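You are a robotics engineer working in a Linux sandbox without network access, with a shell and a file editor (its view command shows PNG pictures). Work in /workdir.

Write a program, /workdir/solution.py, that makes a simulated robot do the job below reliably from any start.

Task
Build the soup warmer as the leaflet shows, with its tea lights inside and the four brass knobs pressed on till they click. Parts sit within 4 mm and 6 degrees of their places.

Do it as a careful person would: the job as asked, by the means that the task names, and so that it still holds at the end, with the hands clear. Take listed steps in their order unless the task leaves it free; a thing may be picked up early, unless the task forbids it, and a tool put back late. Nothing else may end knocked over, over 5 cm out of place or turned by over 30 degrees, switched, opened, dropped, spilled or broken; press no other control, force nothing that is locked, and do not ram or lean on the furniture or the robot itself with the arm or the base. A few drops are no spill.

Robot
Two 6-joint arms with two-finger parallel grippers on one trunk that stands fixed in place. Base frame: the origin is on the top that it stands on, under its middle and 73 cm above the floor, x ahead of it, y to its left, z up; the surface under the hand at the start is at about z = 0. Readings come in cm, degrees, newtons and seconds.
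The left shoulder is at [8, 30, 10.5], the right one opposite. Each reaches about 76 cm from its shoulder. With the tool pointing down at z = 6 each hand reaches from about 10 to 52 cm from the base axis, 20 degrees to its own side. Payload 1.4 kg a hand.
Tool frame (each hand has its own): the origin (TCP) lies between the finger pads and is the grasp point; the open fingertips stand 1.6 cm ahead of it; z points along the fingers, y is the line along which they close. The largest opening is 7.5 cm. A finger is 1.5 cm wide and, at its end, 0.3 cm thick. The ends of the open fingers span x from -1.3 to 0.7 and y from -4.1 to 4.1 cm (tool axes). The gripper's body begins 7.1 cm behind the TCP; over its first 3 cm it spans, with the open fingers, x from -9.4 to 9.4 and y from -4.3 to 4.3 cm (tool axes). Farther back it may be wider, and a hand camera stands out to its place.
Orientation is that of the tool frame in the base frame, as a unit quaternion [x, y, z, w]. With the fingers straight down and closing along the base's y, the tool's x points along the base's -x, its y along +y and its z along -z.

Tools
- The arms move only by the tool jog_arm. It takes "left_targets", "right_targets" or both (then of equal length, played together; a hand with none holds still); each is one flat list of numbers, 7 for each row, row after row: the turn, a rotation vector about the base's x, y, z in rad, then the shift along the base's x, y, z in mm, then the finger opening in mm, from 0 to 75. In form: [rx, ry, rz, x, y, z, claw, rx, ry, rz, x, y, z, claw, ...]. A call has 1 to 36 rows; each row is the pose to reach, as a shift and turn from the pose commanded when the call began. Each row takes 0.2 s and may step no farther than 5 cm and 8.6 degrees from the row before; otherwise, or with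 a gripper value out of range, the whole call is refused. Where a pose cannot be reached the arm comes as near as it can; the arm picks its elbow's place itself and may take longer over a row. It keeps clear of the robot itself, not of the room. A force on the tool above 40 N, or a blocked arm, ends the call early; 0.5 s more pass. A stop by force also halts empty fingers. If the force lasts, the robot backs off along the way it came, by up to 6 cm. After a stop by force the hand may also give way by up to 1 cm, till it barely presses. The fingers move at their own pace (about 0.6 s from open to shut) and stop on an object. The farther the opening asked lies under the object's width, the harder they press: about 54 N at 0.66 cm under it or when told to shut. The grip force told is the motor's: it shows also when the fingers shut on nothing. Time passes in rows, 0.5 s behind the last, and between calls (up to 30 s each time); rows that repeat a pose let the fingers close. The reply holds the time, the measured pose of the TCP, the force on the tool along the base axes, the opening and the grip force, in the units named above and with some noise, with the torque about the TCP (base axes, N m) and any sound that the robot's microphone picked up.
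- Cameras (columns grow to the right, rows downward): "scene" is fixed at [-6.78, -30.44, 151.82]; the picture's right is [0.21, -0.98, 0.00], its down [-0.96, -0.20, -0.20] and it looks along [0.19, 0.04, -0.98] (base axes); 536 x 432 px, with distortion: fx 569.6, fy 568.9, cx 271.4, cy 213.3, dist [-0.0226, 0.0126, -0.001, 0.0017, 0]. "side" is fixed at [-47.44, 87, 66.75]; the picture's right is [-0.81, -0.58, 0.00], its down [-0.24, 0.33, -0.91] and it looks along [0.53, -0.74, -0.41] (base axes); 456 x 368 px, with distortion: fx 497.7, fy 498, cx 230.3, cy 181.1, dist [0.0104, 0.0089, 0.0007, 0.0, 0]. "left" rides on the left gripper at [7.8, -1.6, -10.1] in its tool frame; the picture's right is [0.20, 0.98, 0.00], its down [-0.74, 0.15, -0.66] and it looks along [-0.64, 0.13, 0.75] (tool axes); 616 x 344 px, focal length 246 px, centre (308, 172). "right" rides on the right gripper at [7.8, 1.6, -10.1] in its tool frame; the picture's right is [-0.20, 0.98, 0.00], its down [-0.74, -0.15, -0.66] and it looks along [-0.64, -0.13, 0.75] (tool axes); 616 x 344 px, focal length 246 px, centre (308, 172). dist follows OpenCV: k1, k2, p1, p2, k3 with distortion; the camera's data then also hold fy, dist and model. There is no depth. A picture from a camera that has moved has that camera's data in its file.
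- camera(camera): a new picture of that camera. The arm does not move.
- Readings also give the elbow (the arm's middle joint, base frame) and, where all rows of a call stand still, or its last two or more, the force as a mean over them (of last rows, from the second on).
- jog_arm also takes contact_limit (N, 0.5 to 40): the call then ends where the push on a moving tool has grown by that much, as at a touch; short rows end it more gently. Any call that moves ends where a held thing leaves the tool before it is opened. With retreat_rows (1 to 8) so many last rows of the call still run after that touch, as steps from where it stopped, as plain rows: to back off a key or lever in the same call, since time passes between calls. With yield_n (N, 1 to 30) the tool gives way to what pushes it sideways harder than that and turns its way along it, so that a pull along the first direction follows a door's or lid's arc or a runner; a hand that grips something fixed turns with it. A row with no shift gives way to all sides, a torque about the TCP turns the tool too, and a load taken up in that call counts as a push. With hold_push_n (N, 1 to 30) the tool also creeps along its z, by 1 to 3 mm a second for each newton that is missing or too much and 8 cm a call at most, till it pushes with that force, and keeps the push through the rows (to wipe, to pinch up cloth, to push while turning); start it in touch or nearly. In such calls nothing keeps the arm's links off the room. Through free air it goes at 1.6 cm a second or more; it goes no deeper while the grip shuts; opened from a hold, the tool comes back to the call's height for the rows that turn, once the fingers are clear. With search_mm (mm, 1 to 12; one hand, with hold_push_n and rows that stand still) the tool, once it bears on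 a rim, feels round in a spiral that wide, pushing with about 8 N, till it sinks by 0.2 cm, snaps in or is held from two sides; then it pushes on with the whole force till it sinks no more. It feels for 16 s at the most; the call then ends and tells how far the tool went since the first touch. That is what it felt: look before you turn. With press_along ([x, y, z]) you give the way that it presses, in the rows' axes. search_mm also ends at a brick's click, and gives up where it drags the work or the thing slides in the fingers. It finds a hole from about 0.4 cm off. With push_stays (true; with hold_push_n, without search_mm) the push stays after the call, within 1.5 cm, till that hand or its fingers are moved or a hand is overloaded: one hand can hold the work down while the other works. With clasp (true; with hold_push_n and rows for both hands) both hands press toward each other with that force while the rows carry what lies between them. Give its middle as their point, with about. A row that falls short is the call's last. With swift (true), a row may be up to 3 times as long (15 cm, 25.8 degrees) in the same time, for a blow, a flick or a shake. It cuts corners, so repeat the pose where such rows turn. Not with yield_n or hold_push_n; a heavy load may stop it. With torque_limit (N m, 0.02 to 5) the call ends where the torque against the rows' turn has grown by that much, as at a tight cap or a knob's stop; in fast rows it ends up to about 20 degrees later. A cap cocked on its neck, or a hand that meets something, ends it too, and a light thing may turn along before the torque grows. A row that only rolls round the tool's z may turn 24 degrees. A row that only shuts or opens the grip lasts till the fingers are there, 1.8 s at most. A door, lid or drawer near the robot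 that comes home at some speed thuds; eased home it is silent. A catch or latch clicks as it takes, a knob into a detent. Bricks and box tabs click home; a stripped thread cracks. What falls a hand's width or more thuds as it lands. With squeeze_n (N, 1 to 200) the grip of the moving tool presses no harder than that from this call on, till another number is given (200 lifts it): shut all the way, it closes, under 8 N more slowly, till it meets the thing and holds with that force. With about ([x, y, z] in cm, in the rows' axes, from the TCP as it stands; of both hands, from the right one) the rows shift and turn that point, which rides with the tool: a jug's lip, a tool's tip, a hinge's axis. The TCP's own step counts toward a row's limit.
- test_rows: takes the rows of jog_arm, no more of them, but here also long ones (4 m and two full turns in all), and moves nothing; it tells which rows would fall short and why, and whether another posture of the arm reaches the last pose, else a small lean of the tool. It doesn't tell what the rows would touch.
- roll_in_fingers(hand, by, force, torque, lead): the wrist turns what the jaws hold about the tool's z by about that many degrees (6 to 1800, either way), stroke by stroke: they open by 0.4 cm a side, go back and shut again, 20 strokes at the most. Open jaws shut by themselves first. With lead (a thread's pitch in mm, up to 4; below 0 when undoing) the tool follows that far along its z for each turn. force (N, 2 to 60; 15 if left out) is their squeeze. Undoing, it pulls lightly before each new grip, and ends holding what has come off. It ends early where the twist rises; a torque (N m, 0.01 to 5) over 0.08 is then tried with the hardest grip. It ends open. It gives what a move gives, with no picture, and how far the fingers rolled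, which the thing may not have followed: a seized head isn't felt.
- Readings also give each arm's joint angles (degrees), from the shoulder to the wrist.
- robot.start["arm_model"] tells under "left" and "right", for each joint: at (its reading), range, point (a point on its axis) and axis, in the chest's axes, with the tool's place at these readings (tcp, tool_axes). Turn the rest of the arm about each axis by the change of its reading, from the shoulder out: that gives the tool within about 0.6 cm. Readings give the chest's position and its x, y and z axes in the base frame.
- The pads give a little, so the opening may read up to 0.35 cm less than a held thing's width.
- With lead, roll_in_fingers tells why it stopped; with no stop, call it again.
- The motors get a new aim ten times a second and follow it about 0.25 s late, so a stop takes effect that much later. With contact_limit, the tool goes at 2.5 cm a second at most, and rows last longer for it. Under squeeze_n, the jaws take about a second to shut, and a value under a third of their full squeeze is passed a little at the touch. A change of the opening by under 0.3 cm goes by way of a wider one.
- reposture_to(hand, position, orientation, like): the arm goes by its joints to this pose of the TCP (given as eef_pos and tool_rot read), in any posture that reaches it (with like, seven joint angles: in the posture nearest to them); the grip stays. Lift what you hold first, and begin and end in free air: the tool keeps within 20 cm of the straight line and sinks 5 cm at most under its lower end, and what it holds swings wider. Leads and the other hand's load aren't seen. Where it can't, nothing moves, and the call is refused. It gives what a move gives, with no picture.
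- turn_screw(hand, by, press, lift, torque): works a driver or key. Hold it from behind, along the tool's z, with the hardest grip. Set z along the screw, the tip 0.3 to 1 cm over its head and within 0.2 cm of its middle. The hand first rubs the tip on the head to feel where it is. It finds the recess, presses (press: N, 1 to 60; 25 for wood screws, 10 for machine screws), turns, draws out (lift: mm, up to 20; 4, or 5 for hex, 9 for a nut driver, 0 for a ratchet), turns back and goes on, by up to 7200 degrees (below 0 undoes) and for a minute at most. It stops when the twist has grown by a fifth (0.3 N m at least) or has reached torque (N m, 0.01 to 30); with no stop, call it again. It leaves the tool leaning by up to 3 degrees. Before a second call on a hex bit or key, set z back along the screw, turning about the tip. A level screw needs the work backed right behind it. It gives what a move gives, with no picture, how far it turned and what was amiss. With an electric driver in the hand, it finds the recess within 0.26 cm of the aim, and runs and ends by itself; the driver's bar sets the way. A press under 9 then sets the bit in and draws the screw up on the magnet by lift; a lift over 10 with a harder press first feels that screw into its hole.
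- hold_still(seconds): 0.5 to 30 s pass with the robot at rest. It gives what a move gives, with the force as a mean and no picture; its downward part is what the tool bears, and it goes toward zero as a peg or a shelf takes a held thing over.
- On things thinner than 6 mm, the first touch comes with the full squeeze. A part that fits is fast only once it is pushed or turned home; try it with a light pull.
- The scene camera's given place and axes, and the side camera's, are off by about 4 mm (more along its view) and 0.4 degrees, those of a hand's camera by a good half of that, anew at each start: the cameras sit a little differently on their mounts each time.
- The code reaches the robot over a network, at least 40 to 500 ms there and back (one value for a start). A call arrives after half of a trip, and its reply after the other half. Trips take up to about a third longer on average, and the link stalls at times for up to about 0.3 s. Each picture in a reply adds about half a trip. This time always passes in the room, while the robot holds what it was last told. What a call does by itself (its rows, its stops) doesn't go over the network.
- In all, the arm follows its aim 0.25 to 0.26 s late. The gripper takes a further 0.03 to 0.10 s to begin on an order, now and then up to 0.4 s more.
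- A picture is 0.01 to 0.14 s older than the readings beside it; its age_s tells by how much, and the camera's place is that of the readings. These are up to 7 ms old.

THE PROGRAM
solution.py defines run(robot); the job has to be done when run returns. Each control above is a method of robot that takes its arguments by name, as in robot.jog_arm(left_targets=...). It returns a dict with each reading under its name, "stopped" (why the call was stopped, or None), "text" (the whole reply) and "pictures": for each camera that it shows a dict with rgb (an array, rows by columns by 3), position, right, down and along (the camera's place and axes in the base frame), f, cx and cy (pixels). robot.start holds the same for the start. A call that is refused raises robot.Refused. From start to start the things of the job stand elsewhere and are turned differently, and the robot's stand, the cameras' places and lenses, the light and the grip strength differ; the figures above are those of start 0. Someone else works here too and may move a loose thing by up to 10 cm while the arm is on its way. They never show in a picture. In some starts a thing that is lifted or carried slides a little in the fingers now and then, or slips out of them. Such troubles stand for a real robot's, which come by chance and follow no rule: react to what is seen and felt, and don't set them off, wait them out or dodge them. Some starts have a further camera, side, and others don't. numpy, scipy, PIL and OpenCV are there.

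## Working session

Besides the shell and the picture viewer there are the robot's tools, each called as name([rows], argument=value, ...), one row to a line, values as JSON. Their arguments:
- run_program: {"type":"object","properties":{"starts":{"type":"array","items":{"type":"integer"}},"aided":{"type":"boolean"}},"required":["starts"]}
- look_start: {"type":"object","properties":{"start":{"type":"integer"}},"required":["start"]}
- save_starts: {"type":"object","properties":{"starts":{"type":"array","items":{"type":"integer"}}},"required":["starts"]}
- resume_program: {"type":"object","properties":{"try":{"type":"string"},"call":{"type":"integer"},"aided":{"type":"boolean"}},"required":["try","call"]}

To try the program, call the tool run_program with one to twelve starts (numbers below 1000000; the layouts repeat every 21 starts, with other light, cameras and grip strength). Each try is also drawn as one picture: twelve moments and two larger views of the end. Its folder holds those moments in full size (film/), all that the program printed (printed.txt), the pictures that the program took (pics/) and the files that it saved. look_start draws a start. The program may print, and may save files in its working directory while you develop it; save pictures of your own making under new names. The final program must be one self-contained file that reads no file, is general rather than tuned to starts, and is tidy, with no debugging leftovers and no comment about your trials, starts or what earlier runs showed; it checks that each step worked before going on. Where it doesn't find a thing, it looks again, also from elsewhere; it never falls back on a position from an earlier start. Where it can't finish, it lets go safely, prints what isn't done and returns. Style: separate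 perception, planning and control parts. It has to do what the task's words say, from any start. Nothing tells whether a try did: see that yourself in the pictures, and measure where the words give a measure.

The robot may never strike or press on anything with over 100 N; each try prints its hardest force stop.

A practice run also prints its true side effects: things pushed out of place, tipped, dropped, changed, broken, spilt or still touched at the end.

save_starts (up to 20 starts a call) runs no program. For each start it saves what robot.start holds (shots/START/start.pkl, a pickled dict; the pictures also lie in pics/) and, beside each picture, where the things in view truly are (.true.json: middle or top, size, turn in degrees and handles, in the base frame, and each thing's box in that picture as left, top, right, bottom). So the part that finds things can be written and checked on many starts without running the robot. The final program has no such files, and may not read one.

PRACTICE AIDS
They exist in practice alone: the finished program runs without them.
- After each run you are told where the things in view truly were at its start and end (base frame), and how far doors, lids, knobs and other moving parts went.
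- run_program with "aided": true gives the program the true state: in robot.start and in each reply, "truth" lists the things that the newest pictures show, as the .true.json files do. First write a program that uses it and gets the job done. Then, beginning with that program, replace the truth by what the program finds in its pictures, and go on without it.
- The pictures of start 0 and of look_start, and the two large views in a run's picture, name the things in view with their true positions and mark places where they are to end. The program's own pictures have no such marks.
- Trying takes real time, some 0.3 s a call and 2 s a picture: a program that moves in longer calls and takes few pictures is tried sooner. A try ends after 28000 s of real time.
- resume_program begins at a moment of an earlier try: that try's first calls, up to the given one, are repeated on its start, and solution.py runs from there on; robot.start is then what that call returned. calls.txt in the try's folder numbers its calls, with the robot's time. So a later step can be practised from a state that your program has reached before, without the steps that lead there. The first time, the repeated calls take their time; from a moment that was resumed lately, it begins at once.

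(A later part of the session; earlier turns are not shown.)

```bash
cd /workdir; awk '{n=substr($1,2)+0; if (n>=769 && n<=933) print}' runs/025_start19/trace.txt | grep -E "\. (over|in)|\| |PIN" | sed -E 's/ +/ /g' | cut -c1-130 | tail -75; cat calls.py
```

```text
[773 998s] f701 PIN sup 0.65 n39 d0.5 at [32.77 13.32 8.52] T0 moved [-0.2 -0.2 -0. 0. -0. 0. ]
[777 1001s] f706 PIN sup 0.75 n22 d1.9 at [32.83 13.32 8.59] T0 moved [ 0.2 0.2 -0. -0. -0. 0. ]
[777 1001s] . over [ 2. 0.1 0. 0.1 -0.1 0.1]
[788 1011s] f711 PIN sup 0.55 n9 d2.0 at [32.73 13.34 8.57] T0 moved [-0.8 0.3 0. 0. 0. 0. ]
[788 1011s] . in [-1. 0.7 10.2 -0.2 -0.2 0.1] 0.45 1.02 [0. 0.]
[791 1014s] f716 PIN sup 0.69 n39 d0.5 at [32.81 13.25 8.56] T0 moved [-0. -0.4 -0. 0. 0. 0. ]
[795 1017s] f721 PIN sup 0.72 n33 d0.8 at [32.9 13.12 8.61] T0 moved [-0.8 -0.9 -0. 0. 0. 0. ]
[795 1017s] . over [ 4.4 1.1 1.8 0.3 -0.4 0.2]
[797 1018s] f726 PIN sup 0.75 n24 d1.9 at [33.01 13.18 8.64] T0 moved [-0. 0. 0. 0. 0. -0.]
[797 1018s] . over [ 2.8 -0.1 0.1 0.2 -0.3 0.2]
[802 1024s] f731 PIN sup 0.75 n20 d1.9 at [32.93 13.22 8.54] T0 moved [-0. -0.1 0. -0. -0. 0. ]
[802 1024s] . in [ 3.7 -2.2 11.3 -0. -1.1 -0.1] 0.45 1.13 [ 0.21 -0.07]
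[805 1027s] f736 PIN sup 0.60 n39 d0.5 at [32.93 13.22 8.52] T0 moved [-0. -0.3 -0. -0. -0. 0. ]
[808 1030s] f741 PIN sup 0.67 n32 d0.8 at [32.71 13.23 8.59] T0 moved [-0.8 -0.9 -0. -0. -0. 0. ]
[808 1030s] . over [ 2.4 -1.2 2.5 -0. -0.3 0.1]
[810 1031s] f746 PIN sup 0.72 n25 d1.8 at [32.8 13.29 8.61] T0 moved [ 0.1 -0. 0. 0. 0. -0. ]
[810 1031s] . over [ 1.6 0.3 1.4 0.1 -0.1 0.2]
[817 1038s] f751 PIN sup 0.85 n16 d1.9 at [32.94 13.21 8.58] T0 moved [ 0.2 0.1 -0. -0. -0. 0. ]
[817 1038s] . in [ 2.2 2.7 11. 0.1 -0.8 0.3] 0.45 1.1 [0.04 0.07]
[820 1041s] f756 PIN sup 0.51 n39 d0.5 at [32.83 13.19 8.5 ] T0 moved [-0.8 -1. -0. -0. -0. 0. ]
[825 1045s] f761 PIN sup 0.68 n31 d0.8 at [32.83 13.1 8.6 ] T0 moved [-1. -1. -0. 0. 0. -0.]
[825 1045s] . over [ 2.6 -1.1 2. -0.2 0. 0. ]
[828 1047s] f766 PIN sup 0.83 n29 d1.1 at [32.87 13.15 8.58] T0 moved [-0.9 -0.8 -0. 0. -0. -0. ]
[828 1047s] . over [ 1.2 -0.7 2.6 -0.2 -0.1 0. ]
[839 1058s] f771 PIN sup 0.61 n16 d2.0 at [32.87 13.26 8.55] T0 moved [ 0.3 -0. -0. 0. 0. -0. ]
[839 1058s] . in [ 1.9 -2.1 11.4 -0.1 -0.7 0.1] 0.45 1.14 [ 0.03 -0.14]
[842 1061s] f776 PIN sup 0.60 n39 d0.5 at [32.83 13.26 8.61] T0 moved [-0. -0.5 -0. -0. -0. -0. ]
[845 1063s] f781 PIN sup 0.77 n25 d1.8 at [32.78 13.31 8.65] T0 moved [-0.2 0. 0. -0. -0. 0. ]
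[845 1063s] . over [ 1.1 -0. 1.5 -0.1 -0.3 0.2]
[853 1072s] f786 PIN sup 0.76 n12 d1.9 at [32.93 13.26 8.54] T0 moved [ 0.3 0.1 -0. 0. 0. 0. ]
[853 1072s] . in [ 0.2 1.5 11.3 0.1 -0.6 0.1] 0.45 1.13 [0. 0.03]
[856 1075s] f791 PIN sup 0.70 n39 d0.5 at [32.83 13.26 8.55] T0 moved [-0.1 -0.3 -0. -0. -0. 0. ]
[860 1078s] f796 PIN sup 0.81 n26 d1.8 at [33.02 13.18 8.62] T0 moved [ 0.4 0.2 -0. -0. 0. 0. ]
[860 1078s] . over [ 2.7 0.7 0.9 0. -0.1 0.1]
[865 1082s] f801 PIN sup 0.79 n40 d0.5 at [32.92 13.14 8.6 ] T0 moved [-0.5 -0.5 -0. 0. 0. -0. ]
[865 1082s] . over [ 2.1 -1.7 5.1 -0.2 -0.6 -0. ]
[876 1093s] f806 PIN sup 0.65 n16 d1.9 at [32.95 13.23 8.57] T0 moved [ 0.2 0. -0. -0. -0. -0. ]
[876 1093s] . in [ 1.5 -1.7 11.4 0. -0.7 -0.1] 0.45 1.14 [ 0.07 -0.1 ]
[879 1096s] f811 PIN sup 0.64 n39 d0.5 at [32.86 13.27 8.55] T0 moved [-0.1 -0.3 -0. 0. 0. -0. ]
[882 1098s] f816 PIN sup 0.85 n24 d1.8 at [32.79 13.28 8.6 ] T0 moved [-0.1 -0.1 0. 0. 0. -0. ]
[882 1098s] . over [ 1.9 0.1 0.5 0.3 -0.2 -0.1]
[885 1102s] f821 PIN sup 0.80 n18 d1.9 at [32.96 13.2 8.56] T0 moved [-0.1 -0.1 0. -0. -0. -0. ]
[885 1102s] . in [ 2.7 3.3 11.4 -0.1 -0.8 0.2] 0.45 1.14 [0.08 0.04]
[888 1105s] f826 PIN sup 0.78 n39 d0.5 at [32.9 13.24 8.57] T0 moved [ 0. -0.3 -0. -0. -0. 0. ]
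[893 1109s] f831 PIN sup 0.79 n34 d0.6 at [32.83 13.14 8.6 ] T0 moved [-0.9 -0.8 -0. -0. -0. 0. ]
[893 1109s] . over [ 1.4 -1.3 3.4 -0. -0.5 0.2]
[904 1120s] f836 PIN sup 0.64 n16 d1.9 at [32.81 13.24 8.55] T0 moved [-0.1 -0.2 0. -0. -0. 0. ]
[904 1120s] . in [ 1.5 -1.5 11.3 -0.1 -0.8 0. ] 0.45 1.13 [ 0.03 -0.1 ]
[907 1123s] f841 PIN sup 0.62 n39 d0.5 at [32.94 13.21 8.59] T0 moved [-0.1 -0.3 -0. -0. -0. -0. ]
[911 1127s] f846 PIN sup 0.74 n26 d1.9 at [32.78 13.31 8.66] T0 moved [-0.1 -0.1 0. 0. -0. -0. ]
[911 1127s] . over [ 1.8 -0.4 1.4 -0. -0.3 -0.1]
[916 1131s] f851 PIN sup 0.60 n34 d0.7 at [32.74 13.21 8.6 ] T0 moved [-0.8 -0.8 -0. 0. 0. -0. ]
[916 1131s] . over [ 2.3 1.2 3.6 0. -0.2 0.1]
[924 1139s] f856 PIN sup 0.83 n14 d1.9 at [32.84 13.27 8.55] T0 moved [-0.1 -0.1 0. -0. -0. -0. ]
[924 1139s] . in [ 1.2 1.8 11.4 -0. -0.5 0.1] 0.45 1.14 [0.1 0.07]
[931 1155s] | {} ['stopped in row 2 (right hand): the held thing left the tool; the commanded pose is now the measured one'] STOP 
import pickle,sys,numpy as np
np.set_printoptions(precision=2,suppress=True,linewidth=200)
L=pickle.load(open(f'runs/{sys.argv[1]}/log.pkl','rb'))
for i in range(int(sys.argv[2]),int(sys.argv[3])+1):
    n,k,e=L['calls'][i-1]
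    if n!='jog_arm': print(i,n); continue
    h='left' if 'left_targets' in k else 'right'; r=np.reshape(k[h+'_targets'],(-1,7))
    print(i,e['time_s'],h[0],len(r),'last',r[-1].round(1),{a:b for a,b in k.items() if 'targ' not in a},'pos',e[h+'_eef_pos'],'F',e[h+'_force'],'w',e[h+'_grip_width'],e[h+'_finger_force'],e.get('heard',''),(e['stopped'] or '')[:50])
```

```bash
cd /workdir; cat src/70_control.py src/60_planning.py
```

```text
# =====================================================================================
# CONTROL: one arm's moves, corrected by its readings
# =====================================================================================

class Trouble(Exception):
    """A step did not go as planned."""


class NoWay(Trouble):
    """A move was found to be impossible before it began."""


def ramp(rows):
    """Shares of a way that gather speed at first and lose it at last, no step being over 1 / rows."""
    count = max(1, math.ceil(rows)) + 2
    speeds = np.minimum(np.minimum(np.arange(count), np.arange(count)[::-1]) + 1, 3)
    return np.cumsum(speeds) / speeds.sum()


class Arm:
    """Takes true tool poses and joint angles; "told" poses are those that the motors report."""

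    ROW_SHIFT, ROW_TURN = 3.5, 7.5 * DEG

    def __init__(self, robot, limb):
        self.robot, self.limb, self.hand = robot, limb, limb.hand
        self.reading, self.opening, self.clicked = robot.start, 7.5, False
        self.lead = np.zeros(3)   # of the commanded place over the told one

    def read(self, name):
        return self.reading[f"{self.hand}_{name}"]

    @property
    def told(self):
        return pose(self.read("eef_pos"), Rotation.from_quat(self.read("tool_rot")).as_matrix())

    @property
    def joints(self):
        return self.limb.chain.solve(self.told)[0]

    @property
    def tool(self):
        return self.limb.tool(self.joints)

    @property
    def width(self):
        return self.read("grip_width")

    def targets(self, steps):
        rows = [np.r_[step[3:], 10 * step[:3], 10 * self.opening] for step in steps]
        return {f"{self.hand}_targets": np.ravel(rows).tolist()}

    def jog(self, steps, may_stop=False, **options):
        """Plays steps from where the tool is."""
        aim = self.told[:3, 3] + self.lead + steps[-1][:3]
        try:
            self.reading = self.robot.jog_arm(**self.targets(steps), **options)
        except self.robot.Refused as refusal:
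            raise Trouble(f"a move of the {self.hand} arm was refused") from refusal
        self.lead = (aim - self.told[:3, 3]) * (not self.reading["stopped"] and "hold_push_n" not in options)
        self.clicked |= any(sound in str(self.reading.get("heard")) for sound in ("snap", "click"))
        if self.reading["stopped"] and not may_stop:
            raise Trouble(f"the {self.hand} arm {self.reading['stopped']}")

    def first_refused(self, route):
        """The first posture along a route in which the robot says that it would meet itself, or None."""
        legs = [self.joints, *route]
        postures = np.vstack([np.linspace(a, b, 1 + 36 // len(route))[1:] for a, b in zip(legs, legs[1:])])
        try:
            reply = self.robot.test_rows(**self.targets([gap(self.told, tool) for tool in self.limb.chain.forward(postures)[0]]))
        except self.robot.Refused:
            return None
        row = re.search(r"\(row (\d+): the arm would meet", reply["text"])
        return postures[int(row[1]) - 1] if row else None

    def step_to(self, tool):
        joints = self.limb.solve(tool)
        if self.limb.chain.margin(joints)[0] < -DEG:
            raise Trouble("a pose is out of reach")
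        return gap(self.told, self.limb.chain.forward(joints)[0][0])

    def sweep(self, goal):
        """Runs the joints straight to a posture."""
        for _ in range(4):
            start, told = self.joints, self.told
            tools = self.limb.chain.forward(np.linspace(start, goal, 9))[0]
            steps = np.array([gap(a, b) for a, b in zip(tools, tools[1:])])
            rows = 8 * max(np.linalg.norm(steps[:, :3], axis=1).max() / self.ROW_SHIFT,
                           np.linalg.norm(steps[:, 3:], axis=1).max() / self.ROW_TURN)
            share = min(1, 22 / max(rows, 1))
            tools = self.limb.chain.forward(start + ramp(rows * share)[:, None] * share * (goal - start))[0]
            self.jog([gap(told, tool) for tool in tools])
            self.lead = np.clip(self.lead, -0.4, (0.4, 0.4, 1.5))
            if share == 1:
                break

    def slide(self, step, pace=2.0, **options):
        """Moves the tool by a step in a straight line, at pace cm a row."""
        rows = max(norm(step[:3]) / pace, norm(step[3:]) / self.ROW_TURN)
        self.jog(ramp(min(rows, 34))[:, None] * step if rows > 1 else [step], **options)

    def glide(self, tool, pace=2.0, **options):
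        self.slide(self.step_to(tool), pace, **options)

    def relax(self):
        """Takes the command back to the tool if something holds the tool back; tells whether it had to."""
        strain = self.lead * (1, 1, self.lead[2] < 0)
        if norm(strain) > 1:
            self.slide(np.r_[-0.8 * strain, 0, 0, 0])
        return norm(strain) > 1

    def settle(self, tool, tolerance=0.06, tries=4):
        """Works the tool onto a pose against the joints' friction and sag, but not against what blocks it."""
        last = np.zeros(6)
        for _ in range(tries):
            step = self.step_to(tool)
            if max(norm(step[:3] * (1, 1, 0.5)), 8 * norm(step[3:])) < tolerance:
                break
            last = step * (0.6 if step[:3] @ last[:3] < 0 else 1)
            self.slide(last)
            if self.relax():
                break

    def rise(self, height):
        """Lifts the tool by that much, or as far as the arm can; a part that it leaves behind may halt it once."""
        tools = raised(np.array([self.tool] * 4), height * np.array([[1], [0.75], [0.5], [0.25]]))
        for tool in tools[self.limb.chain.margin(self.limb.solve(tools)) > 0][:1]:
            self.glide(tool, may_stop=True)
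            if self.reading["stopped"]:
                self.glide(tool)

    def fingers(self, opening, **options):
        self.opening = opening
        self.jog([np.zeros(6)], may_stop=True, **options)

    def press(self, force, **options):
        """Pushes straight down for a moment."""
        self.jog([np.zeros(6)] * 10, may_stop=True, hold_push_n=force, press_along=[0, 0, -1], **options)


# =====================================================================================
# PLANNING: clearance, paths, viewpoints and grasps
# =====================================================================================

Move = namedtuple("Move", "cost hand thing grip pick place index")
Miss = namedtuple("Miss", "place sight gate")   # where a part stuck and the line along which it was seen, in its seat's frame

HOVER = 3.5
FOLDED, RESTING = np.radians([0, -35, 115, 80, 90, 0]), np.radians([0, -20, 100, 85, 90, 0])
SWIVEL = np.eye(6)[0] * DEG


def ball_gaps(centres, radii, others, other_radii):
    distances = np.linalg.norm(centres[:, :, None] - others[..., None, :, :], axis=-1)
    return (distances - radii[:, None] - other_radii).min((1, 2))


def rise(tools):
    """The way up that lies in the plane of the fingers."""
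    closing = tools[..., :3, 1]
    return unit(UP - closing * closing[..., 2:])


def raised(tools, height):
    tools = np.array(tools)
    tools[..., :3, 3] += rise(tools) * height
    return tools


def lifted(frames, tool_grips):
    """Tool poses along the way by which a part is lifted from frames."""
    return [raised(frames @ tool_grips, height) for height in (0, HOVER / 2, HOVER + 0.5)]


def poised(limb, kind, seats, tool_grips, height):
    """Tool poses that hold a part at a height over seats; it leans toward the arm if the wrist is short of bend."""
    feet, up = np.reshape(seats, (-1, 4, 4)) @ pose(UP * (height + kind.shape.low[2])), pose(-UP * kind.shape.low[2])
    leans = np.tile(np.eye(4), (len(feet), 1, 1))
    if kind.lean and height > 0:
        shortfall = np.nan_to_num(limb.solve(feet @ up @ tool_grips)[:, 3]) - limb.chain.limits[3, 1] + 6 * DEG
        sides = np.sign(((feet[:, :3, 3] - limb.chain.foot) * feet[:, :3, 1]).sum(1))
        leans[:, :3, :3] = axis_turns(0, sides * np.clip(shortfall, 0, kind.lean * height))
    return feet @ leans @ up @ tool_grips


def next_aim(misses):
    """The offset from a seat at which a part most likely goes in, after these misses.

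    A part that seemed higher than the gate on which it stood was misjudged along the line of sight.
    """
    grid, biases = np.mgrid[-15:16, -15:16].reshape(2, -1).T * 0.04, []
    belief, way = np.ones(len(grid)), unit(misses[0].sight[:2])
    for place, sight, gate in misses:
        belief *= 1 - 0.8 * np.exp(-(((grid - place[:2]) / gate.capture) ** 2).sum(1))
        excess = place[2] - gate.height
        biases.append(sight[:2] * sight[2] / (sight[2] ** 2 + 0.15) * np.clip(excess, -0.3, 0.3) * (abs(excess) < 0.45))
    errors = (grid - np.mean(biases, 0)) @ np.transpose([way / 0.2, np.array([-way[1], way[0]]) / 0.13])
    return grid[(belief * np.exp(-0.5 * (errors ** 2).sum(1))).argmax()]


class Planner:
    """Plans for one arm at a time, while the other one rests."""

    FAR = 3.0
    PACE = np.array([35, 35, 25, 20, 20, 12])

    def __init__(self, limbs, world):
        self.limbs, self.world = limbs, world
        self.random = np.random.default_rng(0)
        self.barred = {hand: [] for hand in HANDS}
        self.rests = {hand: FOLDED for hand in HANDS}
        self.daring = 0

    def swung(self, hand, posture, swivel):
        """The posture swung inward by that many degrees, or as far as there is room."""
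        postures = posture + np.outer(np.linspace(0, swivel, 16), SWIVEL)
        rooms = self.clearance(hand, postures, hand_balls(hand, 7.5))
        return postures[max(0, np.cumprod(rooms > min(2, rooms[0] - 0.2)).sum() - 1)]

    def self_clearance(self, hand, joints, centres, radii):
        """How far postures are from those in which the robot would meet itself, or has refused to go."""
        count, other = len(radii) - len(LINK_RADII), self.limbs[other_hand(hand)]
        least = ball_gaps(centres[:, :count], radii[:count], centres[:, count:count + 6], radii[count:count + 6]) - 0.5
        least = np.minimum(least, np.linalg.norm(centres[:, count + 5, :2], axis=1) - 15.5)
        close = np.linalg.norm(centres[:, 0] - other.chain.foot, axis=1) < 45
        if close.any():
            resting, sizes = body_balls(other, self.rests[other.hand][None], hand_balls(other.hand, 7.5)[-38::3])
            least[close] = np.minimum(least[close], ball_gaps(centres[close, ::-2], radii[::-2], resting[0], sizes) - 2.5)
        for posture in self.barred[hand]:
            least = np.minimum(least, 0.5 * np.linalg.norm((joints - posture) * self.PACE, axis=1) - 2.5)
        return least

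    def clearance(self, hand, joints, balls, without=None):
        """The least distance of the arm from anything else, for each posture."""
        limb = self.limbs[hand]
        centres, radii = body_balls(limb, joints, balls)
        gaps = centres[..., 2] - radii
        low, high = centres.min((0, 1)), centres.max((0, 1))
        solids = [(shape, limb.stand @ frame, 0.5) for shape, frame in self.world.body]
        for shape, frame, margin in solids + [(*solid, 0) for solid in self.world.obstacles(without)]:
            middle = frame[:3, 3]
            if norm(np.clip(middle, low, high) - middle) > shape.radius + 2 * self.FAR:
                continue
            local = carry(inverse(frame), centres)
            near = np.maximum(shape.low - local, local - shape.high).max(2) - radii < self.FAR
            if shape is ARM_FOOT:
                near[:, len(balls):] = False
            sizes = np.broadcast_to(radii, near.shape)[near]
            gaps[near] = np.minimum(gaps[near], shape.distance(local[near]) - sizes - margin)
        return np.minimum(np.minimum(self.self_clearance(hand, joints, centres, radii), gaps.min(1)), self.FAR)

    def rate(self, hand, stages, balls, wanted=0.1, without=None):
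        """A cost for each of some ways, given as a stack of tool poses for each stage; endless if one cannot be gone."""
        limb, costs = self.limbs[hand], np.zeros(len(stages[0]))
        for tools in stages:
            joints = limb.solve(tools)
            margin = limb.chain.margin(joints)
            costs[margin < (3 - 3 * self.daring) * DEG] = np.inf
            able = np.isfinite(costs)
            if not able.any():
                break
            joints, margin = joints[able], margin[able]
            room = self.clearance(hand, joints, balls, without)
            strain = 0.5 * (joints[:, 4] - 90 * DEG) ** 2 + 0.1 * joints[:, 5] ** 2 + 2 * np.exp(-margin / (6 * DEG))
            strain += 2 * np.exp(-joints[:, 2] / (15 * DEG))
            strain += 2 * np.exp((wanted - np.maximum(room, -1)) / 0.4)
            costs[able] += np.where(room < wanted / 2 - self.daring, np.inf, strain) / len(stages)
        return costs

    def path(self, hand, start, goal, balls, without=None):
        """Postures that lead from start to goal in straight runs of the joints, or None."""
        limb, nodes = self.limbs[hand], [start, goal]
        for end in (start, goal):
            tool = limb.tool(end)
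            inward = unit((limb.chain.foot - tool[:3, 3]) * (1, 1, 0))
            for up, back in ((3, 0), (6, 0), (11, 0), (4, 4), (8, 5), (13, 10), (8, -5)):
                nodes.append(limb.solve(shifted(tool, UP * up + inward * back))[0])
            for bend in ((-35, 115, 80), (-10, 95, 65), (10, 80, 55), (0, 70, 50)):
                nodes += [np.r_[end[0], np.radians(bend), 90 * DEG, roll] for roll in (0, end[5])]
        low, high = np.sort([start[0], goal[0]]) + (-0.3, 0.3)
        nodes += list(self.random.uniform(np.r_[low, np.radians([-35, 55, 30, 65, -90])],
                                          np.r_[high, np.radians([25, 120, 85, 115, 90])], (40, 6)))
        nodes = np.array(nodes)
        nodes = nodes[(limb.chain.margin(nodes) > 2 * DEG) | (np.arange(len(nodes)) < 2)]
        rooms = self.clearance(hand, nodes, balls, without)
        nodes = nodes[(rooms > min(1.5, *rooms[:2])) | (np.arange(len(nodes)) < 2)]
        lengths = np.linalg.norm((nodes[:, None] - nodes[None]) * self.PACE, axis=2)
        costs, checked = lengths + 4, set()

        def is_free(a, b):
            postures = np.linspace(nodes[a], nodes[b], 2 + int(lengths[a, b] / 1.2))
            runs = [np.linalg.norm((postures - nodes[end]) * self.PACE, axis=1) for end in (0, 1)]
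            needed = np.minimum(1.8, np.minimum(rooms[0] + 0.12 * runs[0], rooms[1] + 0.12 * runs[1]) - 0.1)
            return (self.clearance(hand, postures, balls, without) >= needed).all()

        while len(checked) < 400:
            before = dijkstra(costs, indices=0, return_predecessors=True)[1]
            if before[1] < 0:
                break
            route = [1]
            while route[0]:
                route.insert(0, before[route[0]])
            for a, b in zip(route, route[1:]):
                fresh = (a, b) not in checked
                checked.add((a, b))
                if fresh and not is_free(a, b):
                    costs[a, b] = costs[b, a] = np.inf
                    break
            else:
                return nodes[route[1:]]
        return None

    def viewpoints(self, hand, target, ranges, marks, without=None):
        """Postures whose camera looks at target past the open fingers: their costs, joints and camera places.

        The first of the ranges is the best. The cost grows with the share of the marks (points) that are hidden.
        """
        limb = self.limbs[hand]
        choices = np.array(list(itertools.product(np.arange(0, 360, 20), range(-45, 46, 15), ranges)))
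        tools = np.array([pose(target, tool_rotation(heading * DEG, pitch * DEG)) @ pose((0.12 * (5 - way), 0, -way))
                          for heading, pitch, way in choices])
        costs = self.rate(hand, [tools], hand_balls(hand, 7.5), wanted=1.3)
        costs += 1.4 * abs(np.log(choices[:, 2] / ranges[0])) + ((choices[:, 1] - 3) / 40) ** 2
        able = np.isfinite(costs)
        costs, tools = costs[able], tools[able]
        eyes = (tools @ limb.mount)[:, :3, 3]
        hidden = np.zeros((len(eyes), len(marks)), bool)
        for shape, frame in self.world.hiders(without):
            if norm(frame[:3, 3] - target) < shape.radius + 15:
                for i, mark in enumerate(carry(inverse(frame), marks)):
                    hidden[:, i] |= shape.hides(mark, carry(inverse(frame), eyes))
        return costs + (8 * hidden.mean(1) if len(marks) else 0), limb.solve(tools), eyes

    def placings(self, hand, frames, tool_grips, opening, stages, without=None):
        """For each grip the least cost of holding a part at one of the frames, and the frame that gives it.

        Stages makes the tool poses on the way there from stacks of frames and grips.
        """
        pairs = np.tile(frames, (len(tool_grips), 1, 1)), np.repeat(tool_grips, len(frames), 0)
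        tools = pairs[0] @ pairs[1]
        costs = 2 * (1 + tools[:, 2, 2]) + 4 * tools[:, 2, 1] ** 2
        costs[(abs(tools[:, 2, 1]) > 0.55) | (tools[:, 2, 2] > -0.4)] = np.inf
        able = np.isfinite(costs)
        if able.any():
            costs[able] += self.rate(hand, stages(pairs[0][able], pairs[1][able]), hand_balls(hand, opening), without=without)
        costs = costs.reshape(len(tool_grips), -1)
        return costs.min(1), frames[costs.argmin(1)]

    def picks(self, hand, thing, tool_grips):
        return self.placings(hand, thing.frame @ thing.kind.spins, tool_grips, thing.kind.opening, lifted, thing)

    def seatings(self, hand, kind, seats, tool_grips):
        def stages(*pairs):
            heights = kind.drop, (kind.drop + kind.entry) / 2, kind.hover
            return [poised(self.limbs[hand], kind, *pairs, height) for height in heights]

        costs, places = self.placings(hand, seats, tool_grips, kind.width + 0.8, stages)
        return costs + 25 * (1 + tool_grips[:, 2, 2]) ** 2, places

    def direct_moves(self, things, indices):
        """The ways in which one hand can take one of the things straight to one of these seats, best first."""
        kind, moves = things[0].kind, []
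        leverage = 0.3 * np.linalg.norm(kind.grips[:, :2, 3], axis=1) + 2 * (kind.grips[:, 2] @ (0.2, 0, 1, 1))
        for hand in HANDS:
            picks = {thing: self.picks(hand, thing, kind.grips) for thing in things}
            if not any(np.isfinite(costs).any() for costs, _ in picks.values()):
                continue
            for index in indices:
                costs, places = self.seatings(hand, kind, self.world.seat(kind, index) @ kind.spins, kind.grips)
                for thing, (pick_costs, frames) in picks.items():
                    total = pick_costs + costs + leverage
                    total += 1.5 / max(np.isfinite(total).sum(), 1)
                    best = total.argmin()
                    if np.isfinite(total[best]):
                        moves.append(Move(total[best], hand, thing, kind.grips[best], frames[best], places[best], index))
        return sorted(moves, key=lambda move: move.cost)

    def free_spots(self, thing):
        """Level places with room all round to set the thing down, the handiest first."""
        spots = np.array([(x, y, 0) for x in range(12, 42, 3) for y in range(-57, 58, 3)], float)
        spots[:, 2] = self.world.ground(spots)
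        radius = norm(thing.kind.shape.high[:2])
        spots = spots[self.world.on_table(spots, 10) & (spots[:, 2] < PLATE_TOP)]
        level = (self.world.ground(spots[:, None] + circle(8) * (radius + 1)) == spots[:, 2:]).all(1)
        room = np.min([shape.distance(carry(inverse(frame), spots + UP * 1.5))
                       for shape, frame in self.world.hiders(thing)], axis=0) - radius
        reach = np.array([np.linalg.norm(spots - limb.chain.foot, axis=1) for limb in self.limbs.values()])
        costs = abs(reach - 27).min(0) / 8 + abs(spots[:, 1] - self.world.base[1, 3] / 2) / 12 - np.minimum(room, 8)
        chosen = []
        for i in np.argsort(costs):
            if level[i] and room[i] > 1.5 and all(norm(spots[i] - other) > 5 for other in chosen):
                chosen.append(spots[i])
        return chosen

    def settings(self, hand, thing, spot, lean, tool_grips):
        """The costs and poses for letting go of a round thing just over a spot, its axis leaning that much."""
        attitude = pose(rotation=turn([0, lean, 0]))
        attitude[2, 3] = 0.15 - thing.kind.shape.bottom(attitude)
        return self.placings(hand, pose(spot) @ thing.kind.spins @ attitude, tool_grips, thing.kind.opening, lifted, thing)

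    def set_downs(self, thing, leans):
        """Moves that put a round thing on a free spot, one spot after another."""
        tool_grips = TURNING_GRIPS if tilt_of(thing.frame) > 50 * DEG else thing.kind.grips
        picks = {hand: self.picks(hand, thing, tool_grips) for hand in HANDS}
        for spot in self.free_spots(thing)[:30]:
            moves = []
            for (hand, (pick_costs, frames)), lean in itertools.product(picks.items(), leans):
                usable = np.flatnonzero(np.isfinite(pick_costs))
                if len(usable):
                    costs, places = self.settings(hand, thing, spot, lean * DEG, tool_grips[usable])
                    total = costs + pick_costs[usable] + abs(wrap(lean, 90)) / 10
                    best = total.argmin()
                    moves.append(Move(total[best], hand, thing, tool_grips[usable[best]], frames[usable[best]], places[best], None))
            yield from sorted((move for move in moves if np.isfinite(move.cost)), key=lambda move: move.cost)[:1]

    def refuge(self, move, grip):
        """Where to set down a part whose move is given up: upright on a free spot if it is round, else where it lay."""
        for spot in self.free_spots(move.thing)[:10] if move.thing.kind.round else ():
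            costs, places = self.settings(move.hand, move.thing, spot, 0, grip[None])
            if np.isfinite(costs[0]):
                return places[0]
        return shifted(move.pick, UP * 0.1)

    def landing(self, move, place, grip):
        """The tool pose that sets a part down at a place; one that has slipped is righted as far as the arm can."""
        planned, kind = place @ move.grip, move.thing.kind
        tools = np.array([nudged(planned, share * gap(planned, place @ grip)) for share in (1, 0.5, 0)])
        for tool in tools:
            tool[2, 3] += kind.shape.bottom(place) - kind.shape.bottom(tool @ inverse(grip))
        costs = self.rate(move.hand, [tools, raised(tools, HOVER)], hand_balls(move.hand, kind.opening), without=move.thing)
        return next(iter(tools[np.isfinite(costs)]), tools[-1])

    def detour(self, thing, indices, may_lay=True):
        """A move that stands the thing where it can go on to a seat, or else lays it on its side on the way there."""
        turning = tilt_of(thing.frame) > 50 * DEG
        moves = []
        for move in itertools.islice(self.set_downs(thing, (0, -10, 10) if turning else (0,)), 8):
            for onward in self.direct_moves([Thing(thing.kind, pointed(move.place, UP))], indices)[:1]:
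                moves.append(move._replace(cost=move.cost + onward.cost))
            if moves and moves[-1].cost < move.cost + 3:
                break
        if moves:
            return min(moves, key=lambda move: move.cost)
        for move in self.set_downs(thing, (90, -90, 100, -100)) if turning and may_lay else ():
            onward = self.detour(Thing(thing.kind, pointed(move.place, unit(move.place[:3, 2] * (1, 1, 0)))), indices, False)
            if onward:
                return move._replace(cost=move.cost + onward.cost)
        return None

    def best_move(self, things, indices):
        moves = self.direct_moves(things, indices)
        if not things[0].kind.round:
            pairs = [(a.cost + b.cost, a) for a, b in itertools.combinations(moves, 2)
                     if a.thing is not b.thing and a.index != b.index]
            return min(pairs, key=lambda pair: pair[0])[1] if pairs else next(iter(moves), None)
        for thing in things if not moves or moves[0].cost > 3 else ():
            detour = self.detour(thing, indices)
            if detour:
                return detour if not moves or detour.cost < moves[0].cost - 0.3 else moves[0]
        return next(iter(moves), None)

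    def next_move(self, things, indices):
        """The best move toward filling one of these seats, if need be one that brushes past things; or None."""
        for daring in (0, 0.3, 0.7):
            self.daring = daring
            move = self.best_move(things, indices)
            if move:
                return move
        return None
```

```bash
cd /workdir; python3 calls.py 025_start19 924 933 | cut -c1-190; python3 calls.py 025_start19 843 853 | cut -c1-150;  python3 calls.py 025_start19 880 885 | cut -c1-150; cat t_k2.py; python3 t_k2.py 025_start19 769 926 | cut -c1-150
```

```text
924 camera
925 1141.2 r 4 last [-0.   0.  -0.   1.4  0.4 20.7  0. ] {} pos [33.23, 12.63, 13.4] F [-2.0, -3.0, -2.2] w 2.08 58.2  
926 1142.1 r 1 last [ 0.  -0.   0.  -1.3 -1.7  7.8  0. ] {} pos [33.02, 12.47, 14.03] F [3.1, 4.9, 2.5] w 2.08 59.2  
927 1143.5 r 4 last [-0.   0.   0.   0.1 -0.8 26.1  0. ] {} pos [33.01, 12.46, 16.72] F [1.5, 1.2, 0.4] w 2.08 58.6  
928 test_rows
929 1149.5 r 19 last [   0.9   -0.     0.2 -277.  -254.4  323.5    0. ] {} pos [5.31, -12.98, 48.79] F [-0.8, -0.2, 3.9] w 2.08 59.2  
930 1153.6 r 17 last [  -0.9   -0.1    0.    99.1  151.1 -426.2    0. ] {} pos [15.43, 1.97, 6.7] F [-0.4, 0.6, 0.8] w 0.02 45.7  
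931 1154.6 r 4 last [ -0.    0.    0.   -2.5   1.9 -30.4   0. ] {} pos [15.35, 2.01, 6.21] F [1.4, 0.2, -3.1] w 0.02 46.2  stopped in row 2 (right hand): the held thing left
932 1155.6 r 1 last [ 0.   0.   0.   0.   0.   0.  29.6] {} pos [15.37, 2.01, 6.17] F [0.6, 0.4, -0.2] w 3.0 0.0  
933 1157.3 r 5 last [-0.   0.   0.   0.6 -0.6 40.1 29.6] {} pos [15.43, 1.93, 9.95] F [0.3, 1.1, -1.6] w 3.0 0.0  
843 1062.1 r 1 last [  0.   -0.    0.   -3.4   0.5 -11.2   0. ] {} pos [33.04, 12.26, 12.19] F [-3.6, -5.8, -3.6] w 2.08 59.1  
844 1063.1 r 1 last [ 0.  -0.  -0.   0.1  0.8  2.5  0. ] {} pos [33.02, 12.45, 12.74] F [5.4, 8.0, 3.0] w 2.08 59.3  
845 camera
846 1064.8 r 1 last [-0.   0.  -0.  -0.  -0.2 -1.9  0. ] {} pos [33.04, 12.29, 12.43] F [-5.8, -8.1, -3.8] w 2.08 59.1  
847 1065.6 r 1 last [ 0.   0.  -0.  -0.1  0.8  0.7  0. ] {} pos [33.16, 12.44, 12.89] F [-5.7, -8.2, -3.8] w 2.08 59.0  
848 1066.6 r 1 last [-0.   0.  -0.  -0.9 -0.1 -2.1  0. ] {} pos [33.02, 12.43, 12.71] F [4.5, 7.0, 1.8] w 2.08 59.0  
849 1067.5 r 1 last [-0.   0.  -0.  -0.  -0.  -1.6  0. ] {} pos [32.97, 12.47, 12.59] F [-0.8, -1.8, -0.8] w 2.08 59.0  
850 1068.3 r 1 last [-0.  -0.   0.   0.5 -0.4 -0.4  0. ] {} pos [33.0, 12.46, 12.6] F [0.6, -0.9, -0.5] w 2.08 59.0  
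851 1070.1 r 6 last [ -0.   -0.    0.    0.1  -0.2 -10.5   0. ] {} pos [32.92, 12.38, 12.14] F [1.5, 1.3, 3.0] w 2.08 58.8  
852 1071.8 r 5 last [-0.   0.   0.   0.9  0.6 -5.9  0. ] {} pos [33.02, 12.3, 12.1] F [-0.1, 1.5, 3.9] w 2.08 58.2  
853 camera
880 1097.5 r 1 last [  0.   -0.   -0.   -2.    1.7 -12.3   0. ] {} pos [33.15, 12.35, 12.31] F [0.4, 1.4, 1.1] w 2.08 58.7  
881 1098.3 r 1 last [ 0.  -0.  -0.  -0.2  0.7  1.5  0. ] {} pos [33.09, 12.47, 12.54] F [1.9, 1.8, 0.8] w 2.08 58.5  
882 camera
883 1100.7 r 6 last [ -0.   -0.    0.   -0.4   0.1 -10.4   0. ] {} pos [32.87, 12.68, 12.2] F [4.6, 5.2, 5.0] w 2.08 59.2  
884 1102.3 r 5 last [-0.   0.   0.   1.8 -2.  -7.   0. ] {} pos [33.04, 12.57, 12.11] F [-2.7, -2.0, 0.4] w 2.08 58.9  
885 camera
exec(open('t_kn.py').read().split("if sys.argv[0].endswith('t_kn")[0])
L,out=rows(sys.argv[1]); a,b=int(sys.argv[2]),int(sys.argv[3]); R={r[0]:r for r in out}
for n in range(a,b+1):
    c,k,e=L['calls'][n-1]
    if c=='camera' and n in R:
        r=R[n]; pin=np.r_[np.sign(r[3][:2])*(10,5.5),9.35]; T=[t for t in e['truth'] if 'knob' in t['name']]; t=max(T,key=lambda t:t['centre'][2])
        print(n,'   CAM seen',((r[3]-pin)*10).round(1),'true',((r[4]-pin)*10).round(1),'tilt',t['tilt'])
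    elif c=='jog_arm':
        h='left' if 'left_targets' in k else 'right'; r=np.reshape(k[h+'_targets'],(-1,7)); print(n,len(r),r[-1,3:6].round(1),'pos',(np.array(e[h+'_eef_pos'])*10).round(1),'F',e[h+'_force'])
771 19 [104.9 444.8  74.9] pos [332.8 119.8 143.2] F [-3.1, -4.0, -2.9]
772 1 [-2.6  2.4 -0.4] pos [329.3 124.  143.5] F [-2.2, -2.6, -0.7]
773    CAM seen [ 0.4  1.3 34.3] true [ 3.  -0.5 33.5] tilt 0
774 1 [  1.1   0.4 -18.3] pos [329.  124.3 123.3] F [-4.8, -7.6, -3.8]
775 1 [0.8 0.1 1.1] pos [331.3 125.1 126.7] F [-1.7, -3.1, -2.7]
776 1 [-0.5 -0.4 -0.9] pos [330.8 124.8 124.6] F [0.3, -0.5, -0.1]
777    CAM seen [ 1.9  0.1 14.4] true [ 4.2 -1.2 14.5] tilt 0
778 1 [-0.3 -0.9  0.3] pos [330.2 123.2 122. ] F [2.5, 3.7, 0.9]
779 1 [0.3 0.7 2.9] pos [329.9 123.3 124.1] F [2.0, 2.2, 1.0]
780 1 [0.6 0.6 0.8] pos [330.7 124.3 127.7] F [-5.1, -8.5, -4.3]
781 1 [-0.1 -0.2 -1.7] pos [331.2 124.3 127.2] F [6.8, 9.4, 3.4]
782 1 [-0.7 -0.4 -2.3] pos [330.2 123.4 126.2] F [-1.7, -4.1, -1.0]
783 1 [ 0.3  0.5 -1.3] pos [331.4 124.9 121.9] F [0.1, -0.1, -0.4]
784 1 [-0.5 -0.6  1.8] pos [332.3 123.6 122.5] F [4.8, 8.1, 3.8]
785 1 [-1.8  0.3  2.4] pos [329.5 123.6 122.3] F [-2.6, -6.0, -3.9]
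786 5 [ 1.   0.5 -7.4] pos [329.7 122.4 120.2] F [0.0, 0.0, 0.8]
787 4 [ 0.8  1.7 -5.3] pos [329.5 122.5 120.1] F [0.8, 0.4, 2.9]
788    CAM seen [-0.9  0.9 10.2] true [ 0.8 -0.1 10.5] tilt 1
789 4 [-0.1  1.  21.1] pos [332.1 127.4 137.8] F [-2.9, -5.8, -3.0]
790 1 [-2.7 -3.9  3.4] pos [330.1 122.9 140.4] F [1.7, 3.1, 0.9]
791    CAM seen [-0.1  1.  30.2] true [ 2.  -0.8 29.5] tilt 1
792 1 [  2.3   2.3 -14.7] pos [330.4 125.1 122.2] F [2.5, 5.1, 2.8]
793 1 [1.2 0.  2.1] pos [330.4 125.3 122.1] F [0.5, 0.0, -0.5]
794 1 [ 2.  -0.1  3.6] pos [331.8 125.6 126.7] F [0.0, 0.2, -0.6]
795    CAM seen [ 3.9  1.4 16.3] true [ 5.9  0.3 16.5] tilt 0
796 1 [ 1.7 -1.7 -0.5] pos [332.7 123.8 125.5] F [4.9, 9.1, 2.7]
797    CAM seen [ 2.3  0.1 14.5] true [ 4.2 -1.2 14.5] tilt 0
798 1 [ 1.1 -0.3  0. ] pos [333.8 123.7 129.3] F [-5.8, -8.2, -4.5]
799 1 [ 0.  -0.2 -3.8] pos [334.1 123.2 125. ] F [5.5, 9.5, 2.6]
800 6 [-0.3  0.5 -9.5] pos [334.9 123.4 121.6] F [2.1, 2.2, 2.9]
801 5 [-1.1  0.3 -6.1] pos [334.7 123.2 121.1] F [-1.9, -3.4, 0.9]
802    CAM seen [ 2.5 -2.9 11.2] true [ 3.8 -3.4 11.5] tilt 1
803 4 [-0.8  1.7 20.7] pos [332.8 123.9 133.8] F [-2.2, -3.4, -2.6]
804 1 [1.1 1.  8. ] pos [334.6 125.6 139.9] F [2.2, 3.9, 2.1]
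805    CAM seen [ 4.3 -1.6 29.7] true [ 6.7 -2.6 29.5] tilt 1
806 1 [ -3.5  -1.6 -14.5] pos [330.7 122.9 122.7] F [6.7, 8.6, 2.5]
807 1 [0.3 0.6 1.6] pos [331.7 124.2 126.8] F [-1.4, -2.2, -1.2]
808    CAM seen [ 1.6  0.8 17.4] true [ 3.5 -2.4 17.5] tilt 0
809 1 [-2.2  0.2 -0.7] pos [330.5 124.4 126.5] F [0.8, 1.3, 1.1]
810    CAM seen [ 1.6  0.2 15.9] true [ 3.  -0.5 16.5] tilt 0
811 1 [-0.5  0.1 -1.3] pos [327.6 124.9 122.2] F [0.9, 1.7, 0.6]
812 1 [ 1.4 -0.2  1.8] pos [328.7 125.1 123.4] F [-1.2, -1.1, -1.8]
813 1 [ 1.3 -0.6  1.8] pos [330.8 124.8 127.1] F [7.0, 9.2, 3.1]
814 1 [-0.5 -0.2 -1.1] pos [329.8 124.5 125.2] F [-1.7, -2.3, -2.3]
815 6 [  0.1   0.2 -10. ] pos [329.9 124.8 121.5] F [1.0, 2.5, 2.3]
816 5 [ 0.  -0.1 -6.3] pos [330.1 124.7 121.2] F [-1.0, 0.9, 2.8]
817    CAM seen [ 2.8  2.  11. ] true [ 4.6  1.  11.5] tilt 0
818 4 [ 0.5  1.6 20.2] pos [330.7 125.5 133.4] F [2.8, 2.6, 0.6]
819 1 [-0.1  0.8  8. ] pos [330.2 126.1 142. ] F [-3.5, -5.5, -3.3]
820    CAM seen [ 3.2  1.8 33. ] true [ 5.9  0.3 32.5] tilt 1
821 1 [  2.6  -2.8 -16.9] pos [331.9 124.6 122.5] F [4.5, 7.6, 2.5]
822 1 [ 0.5 -0.8  1.6] pos [332.8 123.2 121.4] F [-3.5, -4.6, -1.3]
823 1 [-0.   0.1  3.7] pos [333.5 124.  128. ] F [-0.6, -1.3, -1.3]
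824 1 [-0.4 -0.4 -1.7] pos [333.1 123.7 126.4] F [1.3, 1.1, -0.3]
825    CAM seen [ 2.  -0.8 16.5] true [ 3.5 -2.4 16.5] tilt 1
826 1 [-0.6 -1.6 -0.5] pos [331.9 121.9 121.8] F [1.8, 4.9, 1.2]
827 1 [0.4 0.1 2.5] pos [332.5 122.7 126.7] F [-1.9, -1.3, -1.1]
828    CAM seen [ 0.7 -0.4 17.1] true [ 2.3 -1.7 17.5] tilt 1
829 1 [ 0.5 -0.2 -2. ] pos [333.4 121.8 122.1] F [3.2, 4.9, 2.2]
830 1 [-0.2  0.4  1.6] pos [332.9 121.7 122.3] F [0.0, -1.1, -1.4]
831 1 [0.1 0.8 2.4] pos [333.2 122.7 127.1] F [-1.5, -1.5, -1.4]
832 1 [-0.1 -0.1 -1.4] pos [331.7 123.3 128.5] F [-5.1, -8.0, -4.4]
833 1 [ 1.3 -0.8 -3.8] pos [333.8 121.6 123.8] F [-1.8, -2.0, -1.7]
834 1 [-0.5  0.5  0.5] pos [333.3 122.  123.8] F [-1.1, -0.1, -0.8]
835 1 [-0.3  0.5  0.9] pos [334.8 122.3 126.1] F [4.2, 7.5, 2.9]
836 1 [-1.1  0.1 -0.8] pos [333.  123.3 123.7] F [2.1, 2.6, 0.8]
837 5 [-0.  -0.7 -9. ] pos [332.6 122.8 121.5] F [2.1, 2.2, 1.9]
838 5 [ 0.4 -0.2 -6.8] pos [333.  122.5 120.8] F [-1.9, -3.4, 1.7]
839    CAM seen [ 1.1 -0.3 10.9] true [ 2.6 -2.7 11.5] tilt 1
840 4 [ 0.9  1.2 20.1] pos [335.1 124.4 132.2] F [2.7, 4.3, 2.2]
841 1 [-1.2 -0.7  8.7] pos [333.9 123.5 137.3] F [6.5, 9.1, 1.9]
842    CAM seen [ 1.6 -2.3 27.1] true [ 3.8 -3.4 26.5] tilt 1
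843 1 [ -3.4   0.5 -11.2] pos [330.4 122.6 121.9] F [-3.6, -5.8, -3.6]
844 1 [0.1 0.8 2.5] pos [330.2 124.5 127.4] F [5.4, 8.0, 3.0]
845    CAM seen [ 1.1  0.  16. ] true [ 3.2 -1.5 16.5] tilt 0
846 1 [-0.  -0.2 -1.9] pos [330.4 122.9 124.3] F [-5.8, -8.1, -3.8]
847 1 [-0.1  0.8  0.7] pos [331.6 124.4 128.9] F [-5.7, -8.2, -3.8]
848 1 [-0.9 -0.1 -2.1] pos [330.2 124.3 127.1] F [4.5, 7.0, 1.8]
849 1 [-0.  -0.  -1.6] pos [329.7 124.7 125.9] F [-0.8, -1.8, -0.8]
850 1 [ 0.5 -0.4 -0.4] pos [330.  124.6 126. ] F [0.6, -0.9, -0.5]
851 6 [  0.1  -0.2 -10.5] pos [329.2 123.8 121.4] F [1.5, 1.3, 3.0]
852 5 [ 0.9  0.6 -5.9] pos [330.2 123.  121. ] F [-0.1, 1.5, 3.9]
853    CAM seen [ 0.5  1.4 11.3] true [ 2.7  0.5 11.5] tilt 0
854 4 [-0.4  1.6 21. ] pos [330.7 124.7 129.8] F [-3.2, -4.5, -2.3]
855 1 [-0.9 -0.1 12.2] pos [329.5 124.9 139.6] F [-4.7, -6.3, -5.2]
856    CAM seen [ 1.4  1.9 30.4] true [ 3.7  0.7 29.5] tilt 1
857 1 [  2.6  -0.9 -14.2] pos [331.3 124.6 123.6] F [4.5, 7.9, 3.5]
858 1 [ 0.5 -0.4  1.1] pos [331.9 125.4 125.7] F [-0.3, -1.3, -1.4]
859 1 [ 0.2 -1.4 -0.3] pos [332.7 124.7 125.9] F [1.4, 1.7, 0.8]
860    CAM seen [ 2.9  0.5 15.4] true [ 5.2 -0.9 15.5] tilt 0
861 1 [ 1.1 -1.7  0.1] pos [333.8 121.9 123.9] F [0.5, 2.4, 0.4]
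862 1 [0.  0.7 1.3] pos [333.  122.2 124.6] F [-2.9, -4.3, -3.1]
863 1 [0.8 0.8 1.4] pos [334.1 122.5 128. ] F [5.5, 8.0, 1.7]
864 1 [-0.2  0.3 -1.2] pos [334.3 122.7 129.6] F [0.9, 1.4, 0.5]
865    CAM seen [ 1.8 -1.6 19.6] true [ 3.5 -2.4 19.5] tilt 0
866 1 [-1.1 -0.1 -4.6] pos [333.1 122.1 123.7] F [-5.5, -7.4, -4.3]
867 1 [0.  0.3 0.8] pos [333.8 124.3 126.2] F [-6.5, -8.9, -4.1]
868 1 [-0.4 -1.  -0.7] pos [333.  122.8 123.7] F [1.7, 2.3, 0.8]
869 1 [ 0.1 -0.1  0.8] pos [332.4 122.2 122.3] F [2.5, 2.4, 1.4]
870 1 [0.8 0.4 2.7] pos [332.7 123.6 125.1] F [7.4, 9.4, 3.9]
871 1 [ 0.3 -0.6 -0.1] pos [334.1 122.5 125.2] F [-0.2, -1.1, -2.0]
872 1 [-0.6  0.1 -0.1] pos [333.9 122.7 125.2] F [1.7, 1.0, 0.9]
873 1 [-0.7 -0.1 -0.2] pos [332.7 122.1 124.2] F [1.1, 1.9, 0.8]
874 6 [ 0.4  0.6 -9.2] pos [332.6 123.  121.7] F [1.8, 1.3, 2.3]
875 5 [ 0.5 -0.3 -6.7] pos [333.6 122.1 121.3] F [0.2, 0.3, 2.3]
876    CAM seen [ 0.7 -1.9 11.3] true [ 2.6 -2.7 11.5] tilt 1
877 4 [-0.6  1.5 20.1] pos [334.3 123.9 133.2] F [-5.2, -7.2, -4.5]
878 1 [-1.3 -0.3  8.2] pos [333.2 123.  137.8] F [-1.0, -1.7, -2.1]
879    CAM seen [ 1.1 -1.8 28. ] true [ 3.8 -3.4 27.5] tilt 1
880 1 [ -2.    1.7 -12.3] pos [331.5 123.5 123.1] F [0.4, 1.4, 1.1]
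881 1 [-0.2  0.7  1.5] pos [330.9 124.7 125.4] F [1.9, 1.8, 0.8]
882    CAM seen [ 1.7  0.1 15. ] true [ 3.2 -1.5 14.5] tilt 0
883 6 [ -0.4   0.1 -10.4] pos [328.7 126.8 122. ] F [4.6, 5.2, 5.0]
884 5 [ 1.8 -2.  -7. ] pos [330.4 125.7 121.1] F [-2.7, -2.0, 0.4]
885    CAM seen [ 3.5  2.4 11.3] true [ 5.6  1.3 11.5] tilt 1
886 4 [-0.7  1.9 20.4] pos [329.6 126.6 135.1] F [-3.4, -4.9, -4.4]
887 1 [0.1 1.  6.4] pos [329.8 127.4 137.2] F [-0.1, -0.4, -0.7]
888    CAM seen [ 4.2  2.8 27.5] true [ 6.5  1.6 27.5] tilt 1
889 1 [  2.8  -4.2 -11.6] pos [331.8 123.2 123.5] F [3.0, 6.5, 2.4]
890 1 [0.5 0.  1.3] pos [332.7 122.3 122.6] F [0.6, 1.4, -0.7]
891 1 [-0.1  0.9  3. ] pos [333.5 123.  127.9] F [5.1, 9.3, 3.7]
892 1 [-0.6  0.1 -1.4] pos [332.8 122.7 127.8] F [-1.3, -2.4, -1.5]
893    CAM seen [ 0.9 -1.  17.9] true [ 2.6 -2.7 17.5] tilt 0
894 1 [-0.5 -0.2 -2.9] pos [331.7 123.4 125.1] F [-2.4, -4.2, -3.2]
895 1 [ 0.6 -0.9 -0.2] pos [331.7 124.  125.9] F [5.4, 9.3, 3.0]
896 1 [ 0.6 -1.5 -1. ] pos [332.6 121.7 121.8] F [2.7, 4.6, 2.6]
897 1 [-0.2  0.5  1.9] pos [332.9 121.2 124.1] F [-6.6, -7.8, -5.3]
898 1 [-0.6  1.3  0.8] pos [332.7 123.5 127.7] F [-3.8, -6.4, -4.0]
899 1 [-0.3 -0.6 -1.7] pos [332.5 122.2 126. ] F [-3.1, -4.8, -3.0]
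900 1 [-0.2  0.3 -1.1] pos [332.3 122.4 123.6] F [-0.4, -1.2, 0.1]
901 1 [-0.   0.1  0.8] pos [333.1 122.2 125.2] F [-0.8, -1.1, -0.6]
902 6 [ -0.9   0.5 -10.3] pos [332.4 122.4 121.5] F [2.9, 5.2, 5.7]
903 5 [-0.2  0.3 -6.6] pos [332.  122.7 121. ] F [-0.3, -0.7, 2.9]
904    CAM seen [ 0.5 -1.5 11.3] true [ 2.6 -2.7 11.5] tilt 1
905 4 [ 1.3  0.8 20.5] pos [333.2 124.1 131.8] F [-1.0, -2.8, -1.2]
906 1 [ 0.1 -0.6  9.7] pos [334.4 122.3 139.7] F [3.7, 6.8, 2.4]
907    CAM seen [ 0.9 -1.3 29.7] true [ 3.5 -2.4 29.5] tilt 1
908 1 [ -2.4   2.2 -13.9] pos [333.4 124.8 122.5] F [-2.6, -2.7, -2.1]
909 1 [-0.8 -0.2  2. ] pos [331.5 125.9 123.4] F [5.8, 8.7, 2.2]
910 1 [ 0.5 -1.4  2.4] pos [331.8 124.7 126.2] F [6.3, 8.4, 2.9]
911    CAM seen [ 1.6  1.9 16.2] true [ 3.2 -1.5 15.5] tilt 0
912 1 [-1.4  0.5  0.4] pos [330.4 124.3 125.7] F [-0.1, -0.8, 0.0]
913 1 [0.  0.9 0.9] pos [329.7 125.3 130.6] F [-0.4, -0.9, -0.9]
914 1 [ 0.4 -0.  -2.4] pos [330.  125.7 128.3] F [-0.1, -1.8, -1.3]
915 1 [ 0.4 -0.5 -1.7] pos [329.8 125.3 128.3] F [2.4, 3.9, 1.7]
916    CAM seen [ 1.8  1.4 18. ] true [ 3.7  0.7 17.5] tilt 0
917 1 [ 0.5 -0.6 -3.4] pos [329.3 124.6 124. ] F [-1.0, -1.6, -0.4]
918 1 [0.6 0.1 0.6] pos [330.  124.5 123.3] F [-3.0, -4.7, -2.5]
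919 1 [0.3 0.2 1.6] pos [331.4 124.8 122.9] F [-4.5, -7.3, -3.9]
920 1 [-1.1 -0.1  2. ] pos [330.  125.8 127.1] F [-3.1, -4.2, -3.6]
921 1 [ 0.2 -0.6 -1.3] pos [329.9 125.1 125.2] F [0.7, 1.4, 0.1]
922 6 [  0.3  -0.2 -10.2] pos [329.5 124.  121.6] F [1.7, 2.4, 2.6]
923 5 [ 0.7  0.9 -6.6] pos [329.6 124.2 121.1] F [0.7, 1.3, 4.8]
924    CAM seen [ 1.1  1.7 11.4] true [ 2.7  0.5 11.5] tilt 0
925 4 [ 1.4  0.4 20.7] pos [332.3 126.3 134. ] F [-2.0, -3.0, -2.2]
926 1 [-1.3 -1.7  7.8] pos [330.2 124.7 140.3] F [3.1, 4.9, 2.5]
```

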